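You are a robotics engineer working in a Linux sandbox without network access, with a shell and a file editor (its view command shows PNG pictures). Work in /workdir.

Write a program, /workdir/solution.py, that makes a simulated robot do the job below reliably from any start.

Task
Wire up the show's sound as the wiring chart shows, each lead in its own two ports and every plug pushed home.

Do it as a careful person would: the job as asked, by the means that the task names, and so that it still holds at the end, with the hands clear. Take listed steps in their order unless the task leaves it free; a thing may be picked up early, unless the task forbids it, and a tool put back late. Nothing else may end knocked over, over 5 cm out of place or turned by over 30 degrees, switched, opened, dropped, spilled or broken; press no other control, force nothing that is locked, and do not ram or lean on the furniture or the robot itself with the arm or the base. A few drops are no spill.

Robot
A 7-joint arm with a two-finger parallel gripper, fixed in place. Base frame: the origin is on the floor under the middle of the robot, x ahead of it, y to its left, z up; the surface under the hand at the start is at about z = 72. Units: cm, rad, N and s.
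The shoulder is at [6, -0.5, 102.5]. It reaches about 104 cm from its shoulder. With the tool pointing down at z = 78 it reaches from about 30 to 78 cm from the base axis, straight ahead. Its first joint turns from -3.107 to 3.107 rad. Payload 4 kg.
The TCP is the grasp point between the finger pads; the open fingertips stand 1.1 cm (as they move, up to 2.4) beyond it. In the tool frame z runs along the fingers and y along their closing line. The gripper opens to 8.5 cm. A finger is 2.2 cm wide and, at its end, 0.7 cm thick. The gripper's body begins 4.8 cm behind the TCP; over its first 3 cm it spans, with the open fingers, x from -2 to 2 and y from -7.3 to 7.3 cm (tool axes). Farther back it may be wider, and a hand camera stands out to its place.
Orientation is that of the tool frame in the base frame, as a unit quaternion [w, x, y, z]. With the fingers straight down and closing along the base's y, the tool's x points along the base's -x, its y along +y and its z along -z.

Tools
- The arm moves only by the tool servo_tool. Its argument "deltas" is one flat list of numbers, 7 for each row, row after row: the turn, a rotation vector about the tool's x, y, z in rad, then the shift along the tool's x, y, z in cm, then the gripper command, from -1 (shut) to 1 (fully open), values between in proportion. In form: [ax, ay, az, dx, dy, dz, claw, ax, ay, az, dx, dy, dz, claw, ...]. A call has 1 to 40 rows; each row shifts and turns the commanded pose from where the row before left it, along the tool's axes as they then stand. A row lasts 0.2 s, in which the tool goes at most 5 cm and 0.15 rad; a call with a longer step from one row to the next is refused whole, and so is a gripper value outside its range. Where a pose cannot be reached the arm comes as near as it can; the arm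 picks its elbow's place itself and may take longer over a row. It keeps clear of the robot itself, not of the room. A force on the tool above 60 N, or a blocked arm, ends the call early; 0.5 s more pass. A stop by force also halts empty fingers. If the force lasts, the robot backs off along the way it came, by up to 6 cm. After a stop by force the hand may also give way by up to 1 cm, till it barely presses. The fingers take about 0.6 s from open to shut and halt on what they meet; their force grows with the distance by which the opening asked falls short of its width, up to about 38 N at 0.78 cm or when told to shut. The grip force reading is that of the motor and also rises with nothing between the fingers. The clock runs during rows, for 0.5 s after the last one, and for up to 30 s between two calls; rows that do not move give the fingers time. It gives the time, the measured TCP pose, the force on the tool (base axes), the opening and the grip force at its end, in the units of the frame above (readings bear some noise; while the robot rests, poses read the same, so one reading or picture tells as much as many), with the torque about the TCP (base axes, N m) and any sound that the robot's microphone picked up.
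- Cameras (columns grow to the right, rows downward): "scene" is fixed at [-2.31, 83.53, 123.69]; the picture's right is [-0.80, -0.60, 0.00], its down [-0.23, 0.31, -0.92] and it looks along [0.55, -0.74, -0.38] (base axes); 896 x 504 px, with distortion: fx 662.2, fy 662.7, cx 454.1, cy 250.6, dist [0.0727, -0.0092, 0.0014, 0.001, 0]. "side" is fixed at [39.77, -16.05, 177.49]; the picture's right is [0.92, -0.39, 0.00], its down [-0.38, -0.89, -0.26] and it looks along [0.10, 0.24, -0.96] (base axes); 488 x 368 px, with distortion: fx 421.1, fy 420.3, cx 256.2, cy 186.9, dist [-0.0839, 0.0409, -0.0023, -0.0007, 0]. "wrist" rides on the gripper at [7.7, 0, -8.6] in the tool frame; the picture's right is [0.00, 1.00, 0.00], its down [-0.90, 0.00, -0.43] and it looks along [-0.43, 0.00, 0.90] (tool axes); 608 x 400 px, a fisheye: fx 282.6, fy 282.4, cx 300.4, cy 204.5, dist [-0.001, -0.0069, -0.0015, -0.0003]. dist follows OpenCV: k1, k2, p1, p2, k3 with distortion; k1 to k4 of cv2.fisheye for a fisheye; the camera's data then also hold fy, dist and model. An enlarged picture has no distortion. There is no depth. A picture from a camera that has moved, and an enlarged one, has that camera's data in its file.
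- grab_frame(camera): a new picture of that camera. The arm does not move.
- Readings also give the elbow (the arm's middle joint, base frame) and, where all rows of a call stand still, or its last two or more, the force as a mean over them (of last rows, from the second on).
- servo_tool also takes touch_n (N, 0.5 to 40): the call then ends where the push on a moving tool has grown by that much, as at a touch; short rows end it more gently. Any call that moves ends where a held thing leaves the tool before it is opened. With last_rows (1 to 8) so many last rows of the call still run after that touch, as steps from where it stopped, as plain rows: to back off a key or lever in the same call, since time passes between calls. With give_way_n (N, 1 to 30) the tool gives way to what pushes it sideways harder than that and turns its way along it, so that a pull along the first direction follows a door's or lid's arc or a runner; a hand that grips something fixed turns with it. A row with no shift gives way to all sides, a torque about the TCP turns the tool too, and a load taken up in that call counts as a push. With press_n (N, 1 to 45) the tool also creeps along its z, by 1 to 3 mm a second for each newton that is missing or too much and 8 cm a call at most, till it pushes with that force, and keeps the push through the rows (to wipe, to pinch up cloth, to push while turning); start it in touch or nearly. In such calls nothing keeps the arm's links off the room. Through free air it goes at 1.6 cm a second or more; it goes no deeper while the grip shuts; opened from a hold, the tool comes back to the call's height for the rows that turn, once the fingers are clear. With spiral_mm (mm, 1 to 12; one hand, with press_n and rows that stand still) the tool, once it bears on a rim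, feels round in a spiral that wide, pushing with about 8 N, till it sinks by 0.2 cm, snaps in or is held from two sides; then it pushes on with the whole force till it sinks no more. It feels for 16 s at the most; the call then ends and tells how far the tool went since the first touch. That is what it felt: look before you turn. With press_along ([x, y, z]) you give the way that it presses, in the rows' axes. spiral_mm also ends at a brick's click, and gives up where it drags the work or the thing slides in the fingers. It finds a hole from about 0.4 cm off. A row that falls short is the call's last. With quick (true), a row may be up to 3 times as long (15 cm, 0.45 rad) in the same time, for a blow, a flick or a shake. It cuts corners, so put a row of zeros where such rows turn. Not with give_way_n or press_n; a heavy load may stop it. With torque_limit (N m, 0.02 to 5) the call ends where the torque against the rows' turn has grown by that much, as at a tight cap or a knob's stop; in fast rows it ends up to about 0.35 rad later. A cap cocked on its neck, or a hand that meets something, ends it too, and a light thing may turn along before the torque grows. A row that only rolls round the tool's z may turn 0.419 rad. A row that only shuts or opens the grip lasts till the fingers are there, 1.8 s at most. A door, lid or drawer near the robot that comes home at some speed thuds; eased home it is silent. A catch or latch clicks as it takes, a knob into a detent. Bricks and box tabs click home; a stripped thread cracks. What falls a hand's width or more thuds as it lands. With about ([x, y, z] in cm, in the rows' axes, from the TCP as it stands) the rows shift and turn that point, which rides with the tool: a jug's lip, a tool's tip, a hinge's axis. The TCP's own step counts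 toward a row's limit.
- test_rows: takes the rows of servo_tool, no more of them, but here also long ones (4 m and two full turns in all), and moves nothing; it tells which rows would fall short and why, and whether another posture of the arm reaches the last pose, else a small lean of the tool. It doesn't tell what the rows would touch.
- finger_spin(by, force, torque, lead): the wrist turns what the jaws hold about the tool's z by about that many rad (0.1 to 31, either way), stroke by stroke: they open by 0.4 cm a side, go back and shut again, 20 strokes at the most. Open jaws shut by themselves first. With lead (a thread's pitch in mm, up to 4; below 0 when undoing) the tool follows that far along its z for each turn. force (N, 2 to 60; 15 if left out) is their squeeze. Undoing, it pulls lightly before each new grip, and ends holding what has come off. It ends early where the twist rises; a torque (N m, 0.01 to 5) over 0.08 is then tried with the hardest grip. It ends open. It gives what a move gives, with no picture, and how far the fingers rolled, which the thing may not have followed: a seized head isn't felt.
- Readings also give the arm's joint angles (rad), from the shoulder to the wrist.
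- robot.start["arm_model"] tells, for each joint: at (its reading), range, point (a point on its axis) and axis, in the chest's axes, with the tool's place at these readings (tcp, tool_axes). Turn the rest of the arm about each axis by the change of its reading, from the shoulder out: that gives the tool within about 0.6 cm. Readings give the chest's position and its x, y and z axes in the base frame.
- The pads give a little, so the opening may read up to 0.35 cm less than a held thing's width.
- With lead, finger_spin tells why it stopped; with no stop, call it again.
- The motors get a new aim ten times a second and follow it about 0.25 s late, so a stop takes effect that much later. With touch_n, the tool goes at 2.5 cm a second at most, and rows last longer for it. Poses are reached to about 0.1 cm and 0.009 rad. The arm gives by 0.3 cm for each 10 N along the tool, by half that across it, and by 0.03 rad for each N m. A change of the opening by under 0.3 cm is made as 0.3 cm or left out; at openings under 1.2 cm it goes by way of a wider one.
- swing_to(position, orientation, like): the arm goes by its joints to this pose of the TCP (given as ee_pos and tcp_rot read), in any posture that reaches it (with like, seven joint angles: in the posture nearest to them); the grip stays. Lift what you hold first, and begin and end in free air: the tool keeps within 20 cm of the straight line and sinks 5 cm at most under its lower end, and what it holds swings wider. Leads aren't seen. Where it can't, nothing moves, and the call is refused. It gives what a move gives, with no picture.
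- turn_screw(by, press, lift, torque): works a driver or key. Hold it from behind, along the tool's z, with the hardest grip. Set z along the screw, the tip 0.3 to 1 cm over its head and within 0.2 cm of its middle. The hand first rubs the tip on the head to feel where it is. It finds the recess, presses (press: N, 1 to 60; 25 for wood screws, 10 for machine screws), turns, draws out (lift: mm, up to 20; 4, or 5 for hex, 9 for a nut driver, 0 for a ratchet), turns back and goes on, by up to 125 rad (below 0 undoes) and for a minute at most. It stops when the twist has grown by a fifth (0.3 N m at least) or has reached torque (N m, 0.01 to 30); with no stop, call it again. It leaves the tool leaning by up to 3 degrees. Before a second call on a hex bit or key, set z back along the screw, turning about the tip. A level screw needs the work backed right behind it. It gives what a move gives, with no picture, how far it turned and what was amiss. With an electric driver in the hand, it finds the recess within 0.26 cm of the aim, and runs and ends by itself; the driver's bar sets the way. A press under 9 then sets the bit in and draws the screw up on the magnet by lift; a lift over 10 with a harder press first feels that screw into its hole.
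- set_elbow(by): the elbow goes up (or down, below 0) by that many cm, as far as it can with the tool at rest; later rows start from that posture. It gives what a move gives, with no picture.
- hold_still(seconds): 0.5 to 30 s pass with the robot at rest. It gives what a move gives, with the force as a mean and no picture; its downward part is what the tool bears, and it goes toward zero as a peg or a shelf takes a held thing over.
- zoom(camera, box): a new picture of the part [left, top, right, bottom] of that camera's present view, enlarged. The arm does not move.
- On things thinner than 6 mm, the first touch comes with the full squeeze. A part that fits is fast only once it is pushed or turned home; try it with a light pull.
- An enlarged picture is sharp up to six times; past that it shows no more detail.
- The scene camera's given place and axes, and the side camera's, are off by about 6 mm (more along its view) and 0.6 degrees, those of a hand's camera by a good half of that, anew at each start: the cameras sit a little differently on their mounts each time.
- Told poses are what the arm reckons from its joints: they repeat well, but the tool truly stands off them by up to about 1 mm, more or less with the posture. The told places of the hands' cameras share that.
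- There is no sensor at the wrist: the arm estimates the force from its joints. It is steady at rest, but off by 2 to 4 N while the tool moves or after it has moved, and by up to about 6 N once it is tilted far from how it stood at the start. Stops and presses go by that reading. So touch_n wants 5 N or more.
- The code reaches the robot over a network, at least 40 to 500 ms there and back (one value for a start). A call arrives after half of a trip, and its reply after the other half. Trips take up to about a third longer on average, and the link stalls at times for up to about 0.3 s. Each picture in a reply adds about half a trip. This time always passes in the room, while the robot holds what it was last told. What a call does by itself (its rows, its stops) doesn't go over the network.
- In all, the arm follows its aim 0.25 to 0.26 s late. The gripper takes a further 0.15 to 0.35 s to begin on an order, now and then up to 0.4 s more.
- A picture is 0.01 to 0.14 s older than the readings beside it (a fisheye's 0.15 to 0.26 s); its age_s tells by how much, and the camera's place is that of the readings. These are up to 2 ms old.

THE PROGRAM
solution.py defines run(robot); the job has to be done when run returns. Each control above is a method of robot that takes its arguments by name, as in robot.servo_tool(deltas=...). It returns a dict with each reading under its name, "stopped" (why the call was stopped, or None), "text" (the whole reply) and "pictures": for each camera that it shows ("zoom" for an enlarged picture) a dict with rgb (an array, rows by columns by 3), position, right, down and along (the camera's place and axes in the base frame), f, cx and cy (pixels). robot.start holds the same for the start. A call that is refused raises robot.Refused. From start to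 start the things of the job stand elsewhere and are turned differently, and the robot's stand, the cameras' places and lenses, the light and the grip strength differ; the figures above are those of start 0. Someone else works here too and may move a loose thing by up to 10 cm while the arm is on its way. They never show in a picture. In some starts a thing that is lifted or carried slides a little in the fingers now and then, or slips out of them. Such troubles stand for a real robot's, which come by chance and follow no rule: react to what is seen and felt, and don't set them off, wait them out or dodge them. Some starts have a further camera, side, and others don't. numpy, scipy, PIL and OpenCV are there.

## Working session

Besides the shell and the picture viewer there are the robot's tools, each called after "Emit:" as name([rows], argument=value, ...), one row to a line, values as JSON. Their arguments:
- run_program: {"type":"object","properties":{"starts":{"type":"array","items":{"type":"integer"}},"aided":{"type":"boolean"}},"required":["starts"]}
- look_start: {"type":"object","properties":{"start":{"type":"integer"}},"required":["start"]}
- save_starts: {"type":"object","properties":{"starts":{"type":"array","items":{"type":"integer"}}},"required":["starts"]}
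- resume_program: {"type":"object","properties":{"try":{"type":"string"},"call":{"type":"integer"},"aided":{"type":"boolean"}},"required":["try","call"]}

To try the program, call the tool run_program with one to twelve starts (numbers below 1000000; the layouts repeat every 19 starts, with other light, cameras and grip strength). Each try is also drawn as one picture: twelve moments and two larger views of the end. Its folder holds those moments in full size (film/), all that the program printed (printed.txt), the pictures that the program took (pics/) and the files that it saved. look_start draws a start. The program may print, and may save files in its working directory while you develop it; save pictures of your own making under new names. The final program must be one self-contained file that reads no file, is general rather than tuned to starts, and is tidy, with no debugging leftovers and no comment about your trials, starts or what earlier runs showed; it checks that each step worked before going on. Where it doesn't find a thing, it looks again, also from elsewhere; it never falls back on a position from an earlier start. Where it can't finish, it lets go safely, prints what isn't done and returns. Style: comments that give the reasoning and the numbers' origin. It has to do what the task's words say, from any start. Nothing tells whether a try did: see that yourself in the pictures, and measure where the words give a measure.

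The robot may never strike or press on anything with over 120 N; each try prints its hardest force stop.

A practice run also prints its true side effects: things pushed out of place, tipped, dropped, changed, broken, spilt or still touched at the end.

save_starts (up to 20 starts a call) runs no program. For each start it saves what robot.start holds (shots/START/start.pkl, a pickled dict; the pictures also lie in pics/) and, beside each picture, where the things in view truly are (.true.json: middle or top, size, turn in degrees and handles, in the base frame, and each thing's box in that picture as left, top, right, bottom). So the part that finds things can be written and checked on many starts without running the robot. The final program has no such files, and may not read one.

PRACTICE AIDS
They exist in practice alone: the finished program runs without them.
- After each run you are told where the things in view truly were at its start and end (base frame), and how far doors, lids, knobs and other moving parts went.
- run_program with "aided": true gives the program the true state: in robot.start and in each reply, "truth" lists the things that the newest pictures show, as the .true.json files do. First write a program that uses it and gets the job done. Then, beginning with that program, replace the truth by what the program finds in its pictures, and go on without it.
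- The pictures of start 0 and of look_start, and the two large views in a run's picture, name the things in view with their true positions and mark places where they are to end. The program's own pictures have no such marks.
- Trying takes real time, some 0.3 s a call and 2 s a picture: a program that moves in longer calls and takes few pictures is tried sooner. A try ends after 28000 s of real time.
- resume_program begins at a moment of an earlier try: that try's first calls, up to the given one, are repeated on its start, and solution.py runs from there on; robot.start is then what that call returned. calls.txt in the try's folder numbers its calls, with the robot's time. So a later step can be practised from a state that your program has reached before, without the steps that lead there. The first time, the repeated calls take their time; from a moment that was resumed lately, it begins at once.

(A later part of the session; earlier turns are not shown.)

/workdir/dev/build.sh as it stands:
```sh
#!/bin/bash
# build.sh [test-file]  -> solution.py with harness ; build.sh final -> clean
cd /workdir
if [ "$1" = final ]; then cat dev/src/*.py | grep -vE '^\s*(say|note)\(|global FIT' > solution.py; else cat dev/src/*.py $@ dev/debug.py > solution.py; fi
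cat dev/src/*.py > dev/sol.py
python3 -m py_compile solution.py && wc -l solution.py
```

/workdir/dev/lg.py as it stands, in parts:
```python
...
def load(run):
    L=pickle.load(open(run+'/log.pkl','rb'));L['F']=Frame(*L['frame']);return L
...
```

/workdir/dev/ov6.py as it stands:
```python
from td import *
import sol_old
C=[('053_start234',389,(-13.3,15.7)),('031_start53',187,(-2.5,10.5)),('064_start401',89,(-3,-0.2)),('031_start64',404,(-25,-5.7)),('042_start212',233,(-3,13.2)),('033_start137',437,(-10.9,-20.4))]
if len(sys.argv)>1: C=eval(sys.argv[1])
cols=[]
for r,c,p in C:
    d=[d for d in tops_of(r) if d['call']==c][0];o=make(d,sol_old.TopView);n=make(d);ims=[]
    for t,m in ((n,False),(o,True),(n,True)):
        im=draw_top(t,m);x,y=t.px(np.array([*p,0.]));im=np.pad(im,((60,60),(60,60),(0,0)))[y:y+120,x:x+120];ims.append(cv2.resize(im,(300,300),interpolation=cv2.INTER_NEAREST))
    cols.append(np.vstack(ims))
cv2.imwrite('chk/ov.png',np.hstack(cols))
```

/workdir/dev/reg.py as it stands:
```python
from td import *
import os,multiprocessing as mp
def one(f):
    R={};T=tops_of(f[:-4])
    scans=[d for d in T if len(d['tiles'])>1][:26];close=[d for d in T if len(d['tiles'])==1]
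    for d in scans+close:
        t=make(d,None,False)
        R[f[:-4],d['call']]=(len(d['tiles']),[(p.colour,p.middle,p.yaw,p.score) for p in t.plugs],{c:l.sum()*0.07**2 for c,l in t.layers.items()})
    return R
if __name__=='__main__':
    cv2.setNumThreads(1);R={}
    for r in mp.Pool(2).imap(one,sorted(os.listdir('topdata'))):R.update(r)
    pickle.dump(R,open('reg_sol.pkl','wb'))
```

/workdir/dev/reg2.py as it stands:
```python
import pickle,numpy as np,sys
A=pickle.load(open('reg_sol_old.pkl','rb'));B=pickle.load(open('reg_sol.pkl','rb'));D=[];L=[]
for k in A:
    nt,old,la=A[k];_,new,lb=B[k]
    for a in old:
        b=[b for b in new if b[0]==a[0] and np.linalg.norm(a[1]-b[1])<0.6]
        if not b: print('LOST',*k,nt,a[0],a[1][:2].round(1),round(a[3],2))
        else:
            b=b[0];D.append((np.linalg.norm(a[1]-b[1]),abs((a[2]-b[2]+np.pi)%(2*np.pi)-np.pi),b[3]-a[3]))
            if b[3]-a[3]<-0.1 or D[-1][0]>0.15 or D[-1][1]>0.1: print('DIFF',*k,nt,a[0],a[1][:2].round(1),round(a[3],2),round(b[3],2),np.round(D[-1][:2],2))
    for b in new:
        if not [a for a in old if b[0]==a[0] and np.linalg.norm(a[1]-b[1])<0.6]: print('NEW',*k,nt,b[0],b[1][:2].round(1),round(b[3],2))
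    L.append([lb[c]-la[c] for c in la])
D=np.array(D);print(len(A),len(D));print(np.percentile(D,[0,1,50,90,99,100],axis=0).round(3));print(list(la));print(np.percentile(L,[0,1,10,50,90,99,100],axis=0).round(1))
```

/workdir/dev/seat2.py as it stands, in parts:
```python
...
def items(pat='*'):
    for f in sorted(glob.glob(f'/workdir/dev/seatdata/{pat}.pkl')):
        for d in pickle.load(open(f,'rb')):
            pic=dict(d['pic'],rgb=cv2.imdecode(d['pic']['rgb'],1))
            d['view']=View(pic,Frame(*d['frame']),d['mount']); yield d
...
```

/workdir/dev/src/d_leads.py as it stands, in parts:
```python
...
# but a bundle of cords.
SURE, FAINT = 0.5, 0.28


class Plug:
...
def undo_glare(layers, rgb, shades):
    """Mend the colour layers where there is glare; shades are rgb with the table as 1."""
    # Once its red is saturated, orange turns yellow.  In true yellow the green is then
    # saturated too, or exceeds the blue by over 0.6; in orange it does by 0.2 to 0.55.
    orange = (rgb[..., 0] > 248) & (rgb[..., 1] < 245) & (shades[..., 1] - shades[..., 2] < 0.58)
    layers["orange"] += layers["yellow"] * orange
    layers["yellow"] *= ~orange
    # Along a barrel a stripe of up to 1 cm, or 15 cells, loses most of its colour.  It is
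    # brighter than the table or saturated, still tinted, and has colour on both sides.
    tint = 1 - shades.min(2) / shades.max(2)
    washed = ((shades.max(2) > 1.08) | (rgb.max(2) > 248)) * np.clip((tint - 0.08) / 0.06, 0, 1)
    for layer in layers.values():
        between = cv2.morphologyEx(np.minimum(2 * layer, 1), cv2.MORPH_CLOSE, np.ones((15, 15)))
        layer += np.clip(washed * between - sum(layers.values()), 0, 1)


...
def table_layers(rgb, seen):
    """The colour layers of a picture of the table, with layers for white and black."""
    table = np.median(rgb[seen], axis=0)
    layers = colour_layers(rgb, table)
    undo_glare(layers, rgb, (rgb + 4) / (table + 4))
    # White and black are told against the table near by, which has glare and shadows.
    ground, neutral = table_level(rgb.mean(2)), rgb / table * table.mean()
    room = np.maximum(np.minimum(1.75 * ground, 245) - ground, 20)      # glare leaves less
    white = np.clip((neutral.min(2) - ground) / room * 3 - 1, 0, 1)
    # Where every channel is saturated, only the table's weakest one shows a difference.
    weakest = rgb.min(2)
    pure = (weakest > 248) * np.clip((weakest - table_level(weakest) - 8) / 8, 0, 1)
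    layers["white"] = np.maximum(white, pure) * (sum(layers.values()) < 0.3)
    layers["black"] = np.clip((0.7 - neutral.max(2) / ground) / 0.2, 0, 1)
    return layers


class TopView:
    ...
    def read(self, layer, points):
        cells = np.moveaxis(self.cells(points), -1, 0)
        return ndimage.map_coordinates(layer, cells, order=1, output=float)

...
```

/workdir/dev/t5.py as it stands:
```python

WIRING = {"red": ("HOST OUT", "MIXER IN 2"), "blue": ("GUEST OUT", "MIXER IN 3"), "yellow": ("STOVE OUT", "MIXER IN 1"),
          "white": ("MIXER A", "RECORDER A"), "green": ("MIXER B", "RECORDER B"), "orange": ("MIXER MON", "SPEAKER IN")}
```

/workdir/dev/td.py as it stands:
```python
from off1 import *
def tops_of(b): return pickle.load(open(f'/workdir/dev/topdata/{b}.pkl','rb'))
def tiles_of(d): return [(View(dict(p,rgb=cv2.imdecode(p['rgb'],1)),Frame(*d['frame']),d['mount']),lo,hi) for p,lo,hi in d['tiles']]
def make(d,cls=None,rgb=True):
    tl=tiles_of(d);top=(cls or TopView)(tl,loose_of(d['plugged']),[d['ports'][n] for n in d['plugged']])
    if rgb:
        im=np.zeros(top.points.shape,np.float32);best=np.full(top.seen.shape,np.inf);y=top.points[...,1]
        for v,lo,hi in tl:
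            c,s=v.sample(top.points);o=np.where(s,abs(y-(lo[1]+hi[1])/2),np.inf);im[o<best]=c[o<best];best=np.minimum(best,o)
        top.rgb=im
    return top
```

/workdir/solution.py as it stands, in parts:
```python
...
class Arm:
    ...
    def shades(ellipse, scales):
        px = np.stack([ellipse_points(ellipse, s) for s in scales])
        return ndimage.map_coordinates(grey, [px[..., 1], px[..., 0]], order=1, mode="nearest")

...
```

View /workdir/dev/chk/ov.png

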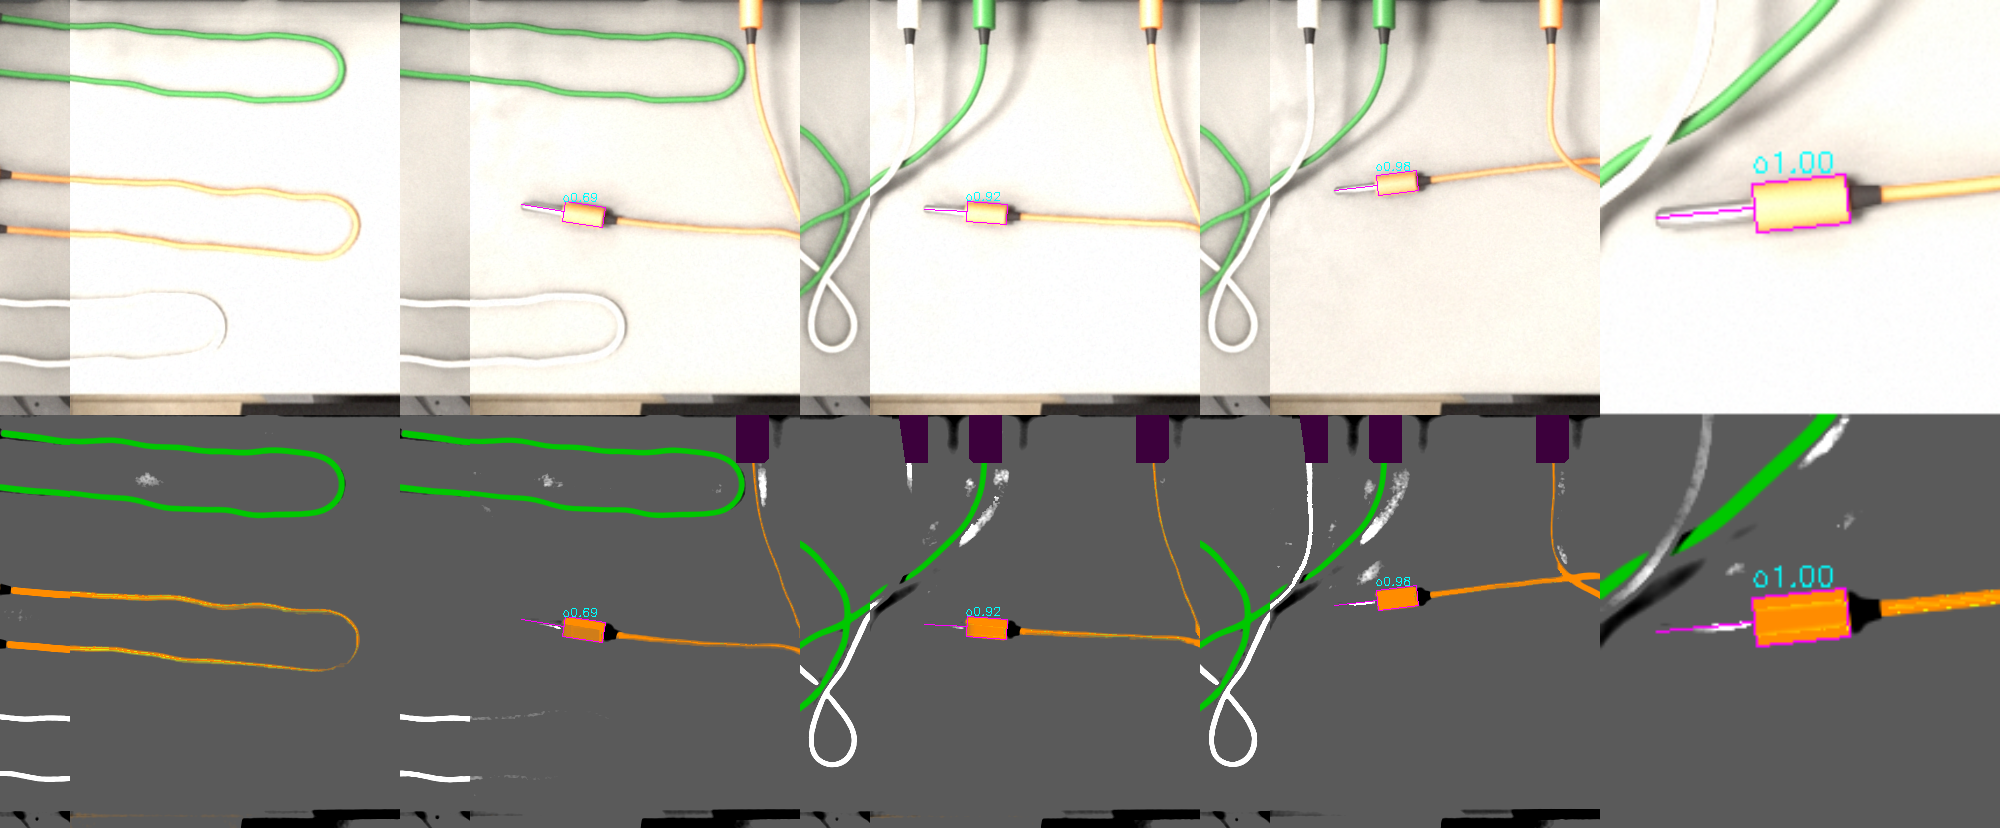

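```bash
cd /workdir/dev; sed -i 's/np.minimum(2 \* layer, 1)/np.minimum(3 * layer, 1)/' src/d_leads.py; cat src/*.py > sol.py; OMP_NUM_THREADS=1 python3 reg.py; python3 reg2.py > reg2.txt; grep LOST reg2.txt; grep DIFF reg2.txt | head -20; grep NEW reg2.txt | cut -d' ' -f2- | paste - - ; python3 - <<'E'
import pickle,numpy as np
B=pickle.load(open('reg_sol.pkl','rb'))
# white plugs that are missing from one scan though the scans on both sides show them at one place
runs={}
for (r,c),v in B.items():
    if v[0]>1: runs.setdefault(r,[]).append((c,v))
for r,S in runs.items():
    S.sort(key=lambda s:s[0])
    for a,b,c in zip(S,S[1:],S[2:]):
        for p in a[1][1]:
            near=lambda s:[q for q in s[1][1] if q[0]==p[0] and np.linalg.norm(q[1]-p[1])<0.7]
            if p[3]>0.7 and near(c) and not near(b): print('GAP',r,b[0],b[1][0],p[0],p[1][:2].round(1),round(p[3],2))
E
```

```text
DIFF 031_start52 591 3 white [-26.7 -16.8] 0.6 0.62 [0.27 0.01]
DIFF 033_start137 610 4 orange [-11.1 -15.7] 0.8 0.81 [0.22 0.03]
DIFF 052_start213 37 3 orange [-24.9 -38.9] 0.75 0.76 [0.34 0.  ]
DIFF 053_start231 438 1 orange [-13.2 -11.2] 0.5 0.52 [0.12 0.12]
DIFF 064_start404 415 4 orange [-12.7 -22.3] 0.33 0.6 [0.22 0.03]
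028_start39 105 1 orange [-10.1  -5.6] 0.28	031_start44 203 3 white [-20.3 -20.2] 0.91
031_start44 203 3 white [-21.8 -20.7] 0.76	031_start52 209 3 white [-25.5 -23.3] 0.96
031_start52 209 3 white [-26.6 -24.7] 0.94	031_start52 314 3 white [-25.6 -23.3] 0.95
031_start52 333 4 white [-25.3 -23.4] 0.73	031_start52 366 3 white [-25.5 -23.3] 0.9
031_start52 494 3 white [-22.8 -19.6] 0.78	033_start138 62 1 blue [-14.  13.] 0.3
064_start404 116 3 orange [-12.6 -23.5] 0.99	064_start404 131 4 orange [-12.6 -23.5] 0.78
064_start404 432 3 orange [-12.7 -21.9] 0.97	064_start404 57 1 blue [-14.2  13. ] 0.29
064_start417 150 3 orange [-15.  -24.5] 0.98	064_start417 167 4 orange [-15.  -24.6] 0.77
064_start417 180 3 orange [-15.  -24.5] 0.98	064_start417 210 4 orange [-15.1 -24.5] 0.91
064_start417 227 3 orange [-15.  -24.5] 0.98	064_start417 248 4 orange [-15.  -24.5] 0.95
064_start417 266 3 orange [-15.1 -24.5] 0.96	064_start417 297 3 orange [-15.1 -24.5] 0.98
064_start417 334 3 orange [-15.  -24.5] 0.98	064_start417 357 3 orange [-15.  -24.5] 0.97
064_start417 389 3 orange [-15.1 -24.5] 0.93	064_start417 422 3 orange [-15.1 -24.5] 0.95
064_start417 452 3 orange [-15.  -24.5] 0.94	064_start417 485 3 orange [-15.1 -24.5] 0.94
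064_start417 520 3 orange [-15.  -24.5] 0.98	064_start417 546 4 white [-20.7  -3.4] 0.98
064_start417 546 4 orange [-15.  -24.5] 0.93	064_start417 559 3 orange [-15.  -24.5] 0.98
064_start417 578 3 white [-20.7  -3.5] 1.0	064_start417 578 3 orange [-15.  -24.5] 0.98
064_start417 599 3 orange [-14.9 -24.7] 0.97	064_start417 631 3 orange [-14.9 -24.7] 0.98
064_start417 664 3 orange [-14.9 -24.7] 0.97	064_start417 699 3 orange [-14.9 -24.7] 0.98
064_start417 730 3 orange [-13.  -29.3] 0.99	064_start417 751 3 orange [-12.8 -25.5] 0.98
064_start417 1361 1 orange [-13.3 -22.8] 1.0	064_start417 1461 1 orange [-13.  -22.6] 1.0
GAP 028_start27 167 3 green [ -7.3 -15.6] 0.89
GAP 028_start45 560 4 white [-24.5  -8.9] 0.99
GAP 031_start44 119 3 white [-21.9 -20.6] 1.0
GAP 031_start48 193 3 green [ -7.3 -13.1] 0.95
GAP 031_start53 321 4 green [ -8.3 -15.5] 0.97
GAP 031_start58 74 3 yellow [-6.2  6.5] 0.96
GAP 031_start64 271 3 yellow [-7.5 12.4] 0.94
GAP 033_start141 88 3 red [-9.6 17.7] 0.99
GAP 033_start141 177 3 green [ -7.2 -15.8] 0.95
GAP 033_start150 304 3 yellow [-7.8  9.2] 0.94
GAP 053_start235 281 3 yellow [-7.5 12.4] 0.95
GAP 053_start236 185 3 green [ -7.2 -15.7] 0.86
GAP 062_start406 321 3 yellow [-7.5 12.4] 0.92
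GAP 064_start404 490 3 white [-20.3  -4.1] 1.0
```

```bash
cd /workdir/dev; python3 ov6.py "[('028_start45',560,(-24.5,-8.9)),('031_start44',119,(-21.9,-20.6)),('064_start404',490,(-20.3,-4.1)),('031_start52',209,(-25.5,-23.3)),('031_start44',203,(-21,-20.4)),('064_start417',578,(-20.7,-3.5))]"
```

```text
(no output)
```

View /workdir/dev/chk/ov.png

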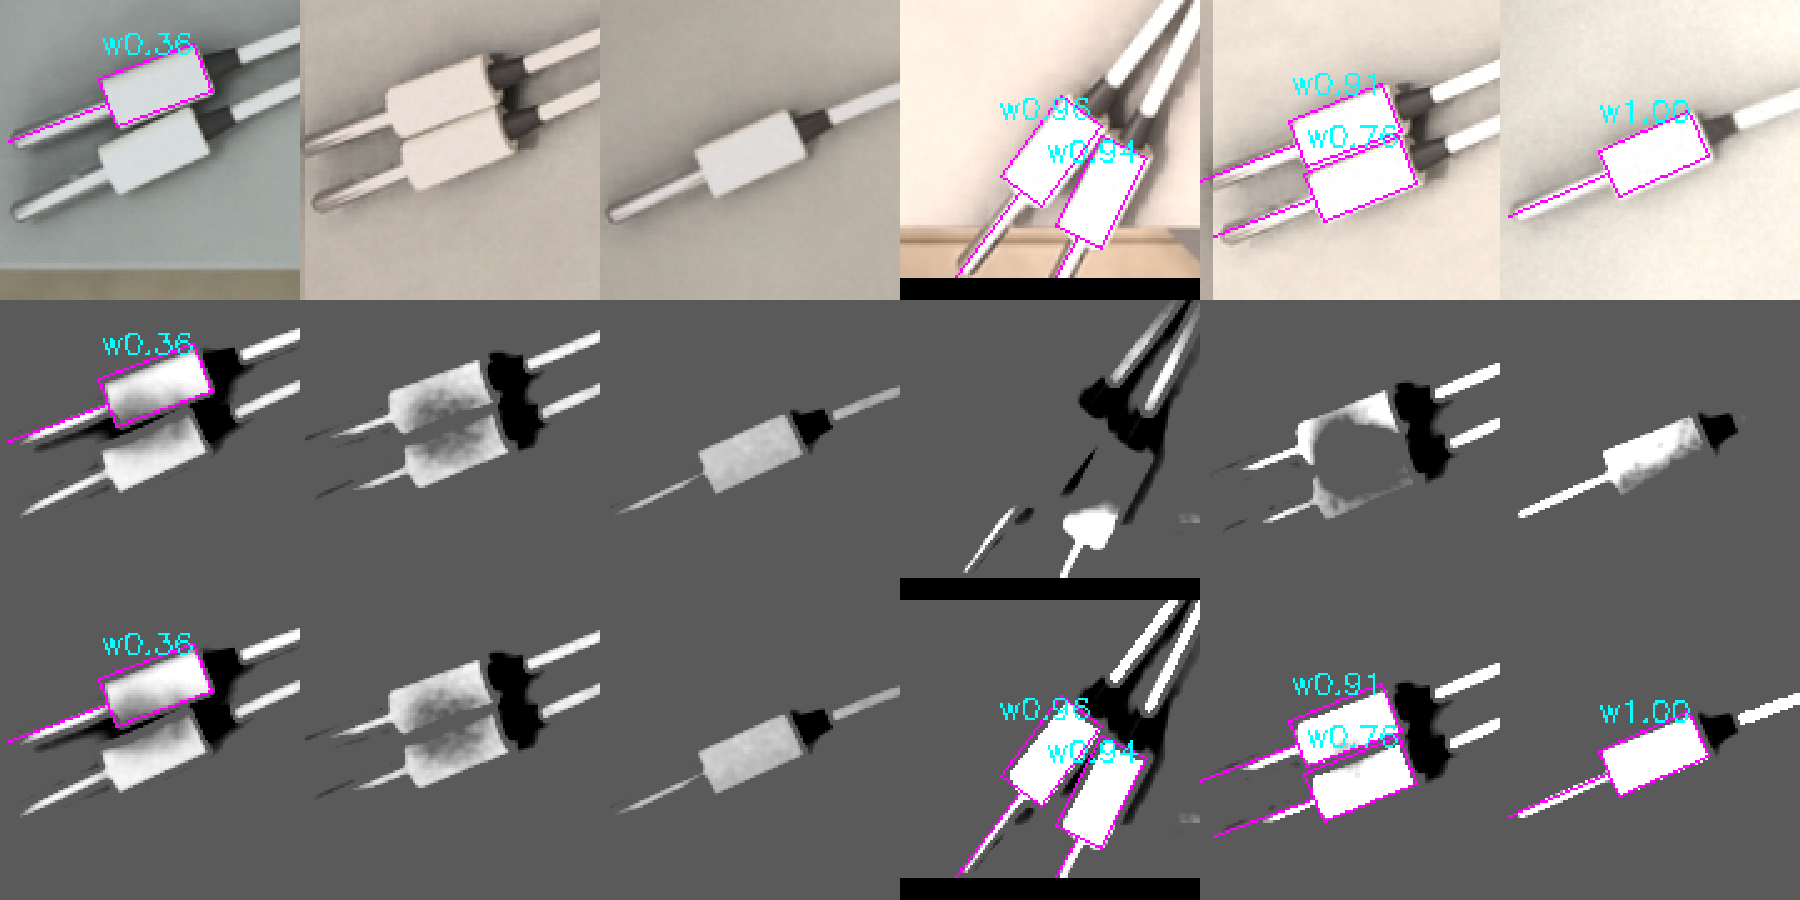

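```bash
cd /workdir; dev/build.sh dev/t5.py; cp -r dev/src dev/src_v13; cat dev/sum.sh
```

```text
2104 solution.py
#!/bin/bash
# sum.sh RUNDIR : compact decisions with call numbers
awk '/^  #/{split($1,a,"#"); n=a[2]; split($3,b,"[=/]"); if(b[1]=="t")t=b[2]; next} !/^(SCAN|costs|frame|counts|CHART True)/{ if($1=="GAP"){g=$(NF-1); if(g!="None" && g<0.11) next}; if($1=="HOLD" && $2>0.55 && $4<0.3) next; print "#" n, "t" t, $0}' $1/debug.txt | sed -E 's/\[ +/[/g; s/ +\]/]/g; s/  +/ /g; s/([0-9]\.[0-9])[0-9]/\1/g; s/\. / /g; s/\.\]/]/g' | cut -c1-${2:-130}
```

Emit:
run_program(starts=[417,404,52,213])

```text
start 417: the program ran to its end; ended at 896 s after 620 calls; force stops 0; side effects: none; picture: runs/068_start417/film.png
truly, at the start (base frame, cm): red lead middle [75.6, -32.5, 72.3]; red plug middle [61.3, -27.4, 72.6], turned 18.0 degrees; red plug middle [60.5, -31.1, 72.6], turned 60.0 degrees; blue lead middle [61.2, -22.3, 72.3]; blue plug middle [47.0, -27.5, 72.6], turned 108.0 degrees; blue plug middle [48.7, -30.9, 72.6], turned 64.0 degrees; yellow lead middle [73.0, -40.3, 72.3]; yellow plug middle [58.9, -36.2, 72.6], turned -105.0 degrees; yellow plug middle [57.7, -39.8, 72.6], turned 60.0 degrees; white lead middle [29.1, -20.2, 72.3]; white plug middle [44.9, -18.4, 72.7], turned 73.0 degrees; white plug middle [44.9, -22.1, 72.7], turned -84.0 degrees; green lead middle [20.6, -39.3, 72.3]; green plug middle [36.5, -38.8, 72.7], turned 68.0 degrees; green plug middle [36.2, -42.5, 72.7], turned -89.0 degrees; orange lead middle [19.9, -28.3, 72.3]
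truly, at the end (base frame, cm): red lead middle [66.3, -31.2, 73.9]; red plug middle [80.5, -42.3, 76.0], turned 180.0 degrees; red plug middle [51.9, -42.3, 76.0], turned 180.0 degrees; blue lead middle [59.9, -30.6, 73.8]; blue plug middle [72.5, -42.3, 76.0], turned 178.0 degrees; blue plug middle [47.5, -42.3, 76.0], turned 6.0 degrees; yellow lead middle [59.9, -28.1, 73.6]; yellow plug middle [64.5, -42.3, 76.0], turned 40.0 degrees; yellow plug middle [56.3, -42.3, 76.0], turned 178.0 degrees; white lead middle [31.8, -30.7, 74.0]; white plug middle [24.2, -43.1, 76.0], turned -171.0 degrees; white plug middle [41.5, -43.1, 76.0], turned -4.0 degrees; green lead middle [28.7, -29.2, 73.6]; green plug middle [19.4, -43.1, 76.0], turned -1.0 degrees; green plug middle [37.1, -43.1, 76.0], turned -176.0 degrees; orange lead middle [20.5, -30.1, 74.0]
All six leads are plugged in as the chart shows.

start 404: the program ran to its end; ended at 788 s after 541 calls; force stops 0; side effects: none; picture: runs/068_start404/film.png
truly, at the start (base frame, cm): red lead middle [20.7, 48.4, 72.3]; red plug middle [32.6, 38.2, 72.6], turned 56.0 degrees; red plug middle [33.4, 41.5, 72.6], turned 66.0 degrees; blue lead middle [28.1, 38.2, 72.3]; blue plug middle [37.3, 30.4, 72.6], turned -174.0 degrees; blue plug middle [41.0, 31.3, 72.6], turned 177.0 degrees; yellow lead middle [34.9, 46.6, 72.3]; yellow plug middle [45.3, 35.9, 72.6], turned 71.0 degrees; yellow plug middle [47.7, 38.3, 72.6], turned -136.0 degrees; white lead middle [47.2, 7.4, 72.3]; white plug middle [36.3, 19.0, 72.7], turned -158.0 degrees; white plug middle [39.3, 21.2, 72.7], turned 43.0 degrees; green lead middle [65.1, 20.3, 72.3]; green plug middle [52.0, 28.5, 72.7],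 turned -127.0 degrees; green plug middle [53.8, 31.8, 72.7], turned 64.0 degrees; orange lead middle [61.8, 11.4, 72.3]
truly, at the end (base frame, cm): red lead middle [26.9, 42.8, 74.1]; red plug middle [46.2, 41.9, 76.0], turned 136.0 degrees; red plug middle [26.0, 62.1, 76.0], turned 147.0 degrees; blue lead middle [32.0, 39.4, 73.9]; blue plug middle [31.7, 56.4, 76.0], turned -50.0 degrees; blue plug middle [49.3, 38.8, 76.0], turned -46.0 degrees; yellow lead middle [32.6, 38.0, 73.7]; yellow plug middle [37.3, 50.8, 76.0], turned -47.0 degrees; yellow plug middle [43.1, 45.0, 76.0], turned -50.0 degrees; white lead middle [51.1, 18.3, 73.7]; white plug middle [66.4, 22.9, 76.0], turned 131.0 degrees; white plug middle [54.2, 35.1, 76.0], turned 134.0 degrees; green lead middle [53.3, 16.2, 74.0]; green plug middle [69.8, 19.5, 76.0], turned 134.0 degrees; green plug middle [57.3, 32.0, 76.0], turned -43.0 degrees; orange lead middle [59.5, 11.2, 74.2]
A step did not work: no white plug is seen.
All six leads are plugged in as the chart shows.

start 52: the program ran to its end; ended at 947 s after 677 calls; force stops 0; side effects: none; picture: runs/068_start52/film.png
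truly, at the start (base frame, cm): red lead middle [28.5, 70.2, 72.6]; red plug middle [32.6, 55.9, 72.6], turned -153.0 degrees; red plug middle [34.5, 56.3, 72.6], turned -152.0 degrees; blue lead middle [27.5, 68.3, 72.3]; blue plug middle [25.1, 53.4, 72.6], turned -7.0 degrees; blue plug middle [27.6, 53.3, 72.6], turned -1.0 degrees; yellow lead middle [37.6, 63.6, 72.3]; yellow plug middle [41.0, 48.7, 72.6], turned 35.0 degrees; yellow plug middle [44.2, 50.7, 72.6], turned -163.0 degrees; white lead middle [37.2, 11.7, 72.6]; white plug middle [23.6, 19.2, 72.7], turned 68.0 degrees; white plug middle [28.7, 24.4, 72.8], turned -149.0 degrees; green lead middle [46.3, 19.4, 72.3]; green plug middle [42.3, 33.4, 72.7], turned -161.0 degrees; green plug middle [45.6, 35.3, 72.7], turned 34.0 degrees; orange lead middle [32.9, 22.0, 72.3]
truly, at the end (base frame, cm): red lead middle [37.4, 61.0, 74.7]; red plug middle [47.3, 75.5, 76.0], turned 91.0 degrees; red plug middle [47.3, 46.9, 76.0], turned -90.0 degrees; blue lead middle [36.9, 56.2, 74.1]; blue plug middle [47.3, 67.5, 76.0], turned -92.0 degrees; blue plug middle [47.3, 42.5, 76.0], turned 90.0 degrees; yellow lead middle [33.0, 55.3, 73.8]; yellow plug middle [47.3, 59.5, 76.0], turned -92.0 degrees; yellow plug middle [47.3, 51.3, 76.0], turned 92.0 degrees; white lead middle [33.0, 27.7, 74.3]; white plug middle [48.1, 19.2, 76.0], turned 104.0 degrees; white plug middle [48.1, 36.5, 76.0], turned 90.0 degrees; green lead middle [36.2, 22.3, 73.7]; green plug middle [48.1, 14.4, 76.0], turned 87.0 degrees; green plug middle [48.1, 32.1, 76.0], turned -86.0 degrees; orange lead middle [35.8, 15.6, 73.7]
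All six leads are plugged in as the chart shows.

start 213: the program ran to its end; ended at 856 s after 553 calls; force stops 0; side effects: none; picture: runs/068_start213/film.png
truly, at the start (base frame, cm): red lead middle [53.0, -37.8, 72.4]; red plug middle [38.8, -34.0, 72.6], turned -51.0 degrees; red plug middle [37.9, -37.7, 72.6], turned 72.0 degrees; blue lead middle [60.3, -21.2, 72.3]; blue plug middle [45.5, -24.4, 72.6], turned 101.0 degrees; blue plug middle [46.8, -28.0, 72.6], turned 63.0 degrees; yellow lead middle [66.2, -32.8, 72.3]; yellow plug middle [51.2, -34.9, 72.6], turned -74.0 degrees; yellow plug middle [52.2, -38.5, 72.6], turned 62.0 degrees; white lead middle [19.3, -24.0, 72.3]; white plug middle [34.2, -20.0, 72.7], turned 99.0 degrees; white plug middle [35.3, -23.6, 72.7], turned -69.0 degrees; green lead middle [10.7, -38.4, 72.4]; green plug middle [26.6, -38.5, 72.7], turned 91.0 degrees; green plug middle [26.0, -41.9, 72.7], turned 84.0 degrees; orange lead middle [7.1, -35.9, 72.7]
truly, at the end (base frame, cm): red lead middle [63.9, -38.8, 75.5]; red plug middle [75.5, -42.3, 76.0], turned -179.0 degrees; red plug middle [46.9, -42.3, 76.0], turned -1.0 degrees; blue lead middle [55.1, -30.4, 73.9]; blue plug middle [67.5, -42.3, 76.0], turned 179.0 degrees; blue plug middle [42.5, -42.3, 76.0], turned 179.0 degrees; yellow lead middle [55.2, -27.5, 73.8]; yellow plug middle [51.3, -42.3, 76.0], turned 4.0 degrees; yellow plug middle [59.5, -42.3, 76.0], turned 3.0 degrees; white lead middle [27.5, -29.0, 74.0]; white plug middle [19.2, -43.1, 76.0], turned -179.0 degrees; white plug middle [36.5, -43.1, 76.0], turned -178.0 degrees; green lead middle [18.4, -33.5, 73.5]; green plug middle [14.4, -43.1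, 76.0], turned -1.0 degrees; green plug middle [32.1, -43.1, 76.0], turned -125.0 degrees; orange lead middle [14.1, -34.5, 74.1]
All six leads are plugged in as the chart shows.
```

```bash
cd /workdir; grep -h GLARE runs/068_start417/debug.txt | awk '{ if (NF>4) print }' | grep -E "\[[0-9]+\. +[0-9]+" | head -30; for s in 404 52 213; do echo $s $(grep GLARE runs/068_start$s/debug.txt | grep -cE "\[[0-9]{3}\. +[0-9]+"); done; dev/sum.sh runs/068_start417 | grep -v -E "GLARE|FEEL" | head -30; grep -B4 -A6 "no white" runs/068_start404/debug.txt | grep -v "^  #" | cut -c1-200; python3 dev/noses.py dev/chk/n1.png $(cd runs; ls -d 068_*)
```

```text
GLARE [-14.5 -31. ] [244. 233.]
GLARE [-14.5 -31. ] [250. 223.]
GLARE [-15.87  -9.72] [236. 185.]
GLARE [-14.5 -31. ] [235. 209.]
GLARE [-14.5 -31. ] [241. 234.]
GLARE [-14.5 -31. ] [254. 208.]
GLARE [-14.5 -31. ] [255. 233.]
GLARE [-14.5 -31. ] [254. 249. 234.]
GLARE [-14.5 -31. ] [240. 213.]
GLARE [-14.5 -31. ] [249. 231.]
GLARE [ -8.27 -12.46] [244. 199.]
GLARE [-14.5 -31. ] [241. 233.]
GLARE [-14.5 -31. ] [242. 224.]
GLARE [-14.5 -31. ] [235. 237. 254.]
GLARE [-14.5 -31. ] [239. 236. 234.]
404 1
52 0
213 0
#84 t97 GRASP red HOST OUT [-15.9 16.9] [-15.8 17.4 0.3] [-102.4 17 0] 2.2 cost 0.9
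#122 t160 GRASP orange SPEAKER IN [-15.8 -9.9] [-15.9 -10.4 0.3] [85.3 17 0] 2.4 cost 0.0
#162 t233 GRASP blue GUEST OUT [-15.9 2.6] [-16.2 3.0 0.3] [-62.2 17 0] 2.2 cost 0.0
#198 t285 GRASP green RECORDER B [-4.7 -8.9] [-4.7 -9.4 0.5] [85.1 13 -9] 2.4 cost 0.9
#229 t328 SHIFT cord green [-1.9 -11.7] 76.7 at [-2.9 -15.5 0.2] [5.2 0 0] behind 3.9 cost 0.9 by [-6 0] 0.0
#257 t374 GRASP white RECORDER A [-25.0 -0.5] [-25.0 -1.0 0.3] [90.2 17 0] 2.4 cost 0.0
#294 t424 GRASP yellow STOVE OUT [-7.2 14.6] [-7.0 15.0 0.3] [-109.8 13 3] 2.2 cost 1.3
#330 t478 SHIFT barrel yellow [-3.6 13.2] -101.0 at [-3.5 13.2 0.4] [80.2 0 -20] behind 0.0 cost 1.8 by [-4 -1] 45.0
#355 t523 GRASP yellow MIXER IN 1 [-7.5 11.8] [-7.6 12.3 0.3] [-79.9 17 0] 2.2 cost 0.2
#392 t573 GRASP green MIXER B [-8.2 -12.6] [-8.3 -13.1 0.3] [83.5 17 0] 2.4 cost 0.0
#427 t625 SHIFT cord red [-12.5 27.8] -89.1 at [-12.3 32.3 0.5] [66.3 18 0] behind 3.9 cost 4.9 by [-1 -14] 0.0
#454 t672 GRASP blue MIXER IN 3 [-10.9 3.1] [-11.1 3.5 0.3] [-71.4 17 0] 2.2 cost 0.1
#491 t724 GRASP red MIXER IN 2 [-11.8 14.5] [-12.0 15 0.3] [-69.1 17 0] 2.2 cost 0.1
#500 t738 BACKOUT [-0.3 0.8]
#522 t770 GRASP orange MIXER MON [-14.9 -24.3] [-15.0 -24.8 0.4] [82.0 17 3] 2.4 cost 0.4
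#563 t832 GRASP white MIXER A [-21.2 -3.8] [-21.1 -4.3 0.3] [108.3 17 0] 2.4 cost 0.0
GLARE [-14.5  27. ] [107.]
SCAN r(-14.9 23.2 -59 0.82) b(-13.2 6.7 -127 1.00)
TROUBLE no white plug is seen
GLARE [-14.5  33. ] [95.]
GLARE [-14.5  11. ] [152.]
```

View /workdir/dev/chk/n1.png

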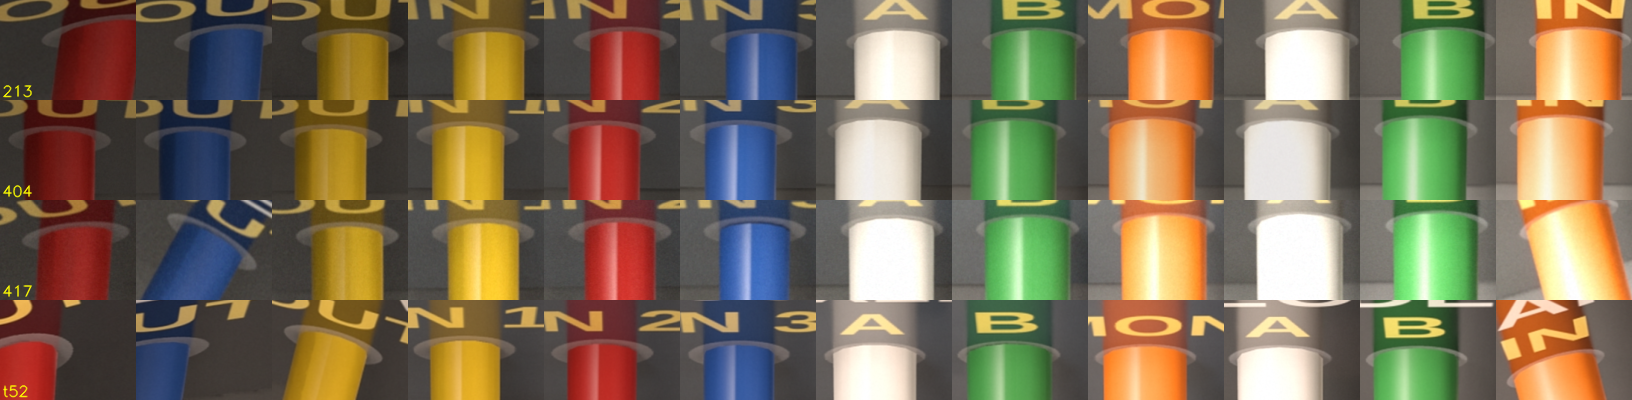

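```bash
cd /workdir; python3 - <<'E'
p='dev/src/d_leads.py';s=open(p).read()
s=s.replace('''SURE, FAINT = 0.5, 0.28
''','''SURE, FAINT = 0.5, 0.28
SATURATED = 248     # a channel at its limit of 255, less the grain
''')
s=s.replace('''    orange = (rgb[..., 0] > 248) & (rgb[..., 1] < 245) & (shades[..., 1] - shades[..., 2] < 0.58)
''','''    orange = ((rgb[..., 0] > SATURATED) & (rgb[..., 1] < 245)
              & (shades[..., 1] - shades[..., 2] < 0.58))
''')
s=s.replace('''    washed = ((shades.max(2) > 1.08) | (rgb.max(2) > 248)) * np.clip((tint - 0.08) / 0.06, 0, 1)
''','''    bright = (shades.max(2) > 1.08) | (rgb.max(2) > SATURATED)
    washed = bright * np.clip((tint - 0.08) / 0.06, 0, 1)
''')
s=s.replace('(weakest > 248)','(weakest > SATURATED)')
s=s.replace("is\n    # brighter than the table or saturated, still tinted, and has colour on both sides.","is\n    # brighter than the table or saturated, still tinted, and has a third of the full colour\n    # or more on both sides.")
open(p,'w').write(s)
E
dev/build.sh final; cp solution.py dev/final_v4.py; rm -rf dev/src_v13; cp -r dev/src dev/src_v13; awk 'length>100{print FILENAME": "FNR}' solution.py; grep -nE "say\(|note\(|FIT\b|_SPY|open\(|pickle|WIRING|start [0-9]" solution.py; python3 -m pyflakes solution.py 2>&1 | head; diff dev/final_v3.py solution.py
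```

```text
2039 solution.py
1414:HELD_FIT, PLUGGED_FIT, RING_FIT = 0.5, 0.56, 0.35
1499:    return Hold(hold.front + best[:3] @ ways, hold.tilt + best[3]) if fit > HELD_FIT else None
1514:    return places[fit.argmax()] if fit.max() > RING_FIT else port
1527:    return gap[fit.argmax()] if fit.max() > PLUGGED_FIT else None
python3.13: No module named pyflakes
768a769
> SATURATED = 248     # a channel at its limit of 255, less the grain
786c787,788
<     orange = (rgb[..., 0] > 248) & (rgb[..., 1] < 245) & (shades[..., 1] - shades[..., 2] < 0.58)
---
>     orange = ((rgb[..., 0] > SATURATED) & (rgb[..., 1] < 245)
>               & (shades[..., 1] - shades[..., 2] < 0.58))
789,790c791,793
<     # Along a barrel a stripe of up to 0.8 cm, or 11 cells, loses most of its colour.  It is
<     # brighter than the table, still tinted, and has the full colour on both sides.
---
>     # Along a barrel a stripe of up to 1 cm, or 15 cells, loses most of its colour.  It is
>     # brighter than the table or saturated, still tinted, and has a third of the full colour
>     # or more on both sides.
792c795,796
<     washed = (shades.max(2) > 1.08) * np.clip((tint - 0.08) / 0.06, 0, 1)
---
>     bright = (shades.max(2) > 1.08) | (rgb.max(2) > SATURATED)
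>     washed = bright * np.clip((tint - 0.08) / 0.06, 0, 1)
794c798
<         between = cv2.morphologyEx(layer, cv2.MORPH_CLOSE, np.ones((11, 11)))
---
>         between = cv2.morphologyEx(np.minimum(3 * layer, 1), cv2.MORPH_CLOSE, np.ones((15, 15)))
797a802,807
> def table_level(image):
>     """The table's own brightness round each cell: leads cover under 40 % of 4 by 4 cm."""
>     coarse = cv2.resize(image, None, fx=0.25, fy=0.25, interpolation=cv2.INTER_AREA)
>     return cv2.resize(ndimage.percentile_filter(coarse, 60, size=15), image.shape[::-1]) + 1.0
> 
> 
804,807c814
<     grey = rgb.mean(2)
<     coarse = cv2.resize(grey, None, fx=0.25, fy=0.25, interpolation=cv2.INTER_AREA)
<     ground = cv2.resize(ndimage.percentile_filter(coarse, 60, size=15), grey.shape[::-1]) + 1.0
<     neutral = rgb / table * table.mean()
---
>     ground, neutral = table_level(rgb.mean(2)), rgb / table * table.mean()
809,810c816,820
<     colourless = sum(layers.values()) < 0.3
<     layers["white"] = np.clip((neutral.min(2) - ground) / room * 3 - 1, 0, 1) * colourless
---
>     white = np.clip((neutral.min(2) - ground) / room * 3 - 1, 0, 1)
>     # Where every channel is saturated, only the table's weakest one shows a difference.
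>     weakest = rgb.min(2)
>     pure = (weakest > SATURATED) * np.clip((weakest - table_level(weakest) - 8) / 8, 0, 1)
>     layers["white"] = np.maximum(white, pure) * (sum(layers.values()) < 0.3)
1526a1537
> GLARE = 235     # of 255; on a table that is brighter in every channel, white doesn't stand out
1614,1619c1625,1627
<     def tile(self, low, high, height, yaw=0.0, x=None):
<         """A view of a part of the table from above it, or from that x, with the part's corners."""
<         low, high = np.maximum(low, (-STRIP - 1, -99)), np.minimum(high, (0, 99))
<         corners = grid((low[0], high[0] + 0.3), (low[1], high[1]), [0])
<         middle = (low + high) / 2
<         pose = viewing_pose(self.arm, corners, (x or min(middle[0], -6), middle[1], height), yaw)
---
>     def view_from(self, eye, yaw, points):
>         """Take the camera to about that place, and look at the points."""
>         pose = viewing_pose(self.arm, points, eye, yaw)
1621c1629
<         if height > 30 and not self.arm.is_plain():
---
>         if eye[2] > 30 and not self.arm.is_plain():
1626c1634,1651
<         return self.arm.look(corners), low, high
---
>         return self.arm.look(points)
> 
>     def tile(self, low, high, height, yaw=0.0, x=None):
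>         """A view of a part of the table from above it, or from that x, with the part's corners.
> 
>         Glare changes with the camera's place.  Where there is too much, the part is also seen
>         from either side, though not from beyond the row of ports, and the dimmest view is kept.
>         """
>         low, high = np.maximum(low, (-STRIP - 1, -99)), np.minimum(high, (0, 99))
>         corners = grid((low[0], high[0] + 0.3), (low[1], high[1]), [0])
>         spots = grid(*np.linspace(low, high, 20).T, [0])[None]
>         middle, views, glare = (low + high) / 2, [], []
>         for y in (middle[1], *np.clip(middle[1] + np.array([0.5, -0.5]) * height, -36, 36)):
>             views.append(self.view_from((x or min(middle[0], -6), y, height), yaw, corners))
>             glare.append(np.percentile(views[-1].sample(spots)[0].min(2), 80))
>             if glare[-1] < GLARE:
>                 break
>         return views[np.argmin(glare)], low, high
1930c1955
<             raise Trouble(f"neither a {colour} plug nor a hold on its cord is seen")
---
>             raise Trouble(f"neither the {colour} plug nor a hold on its cord is seen")
```

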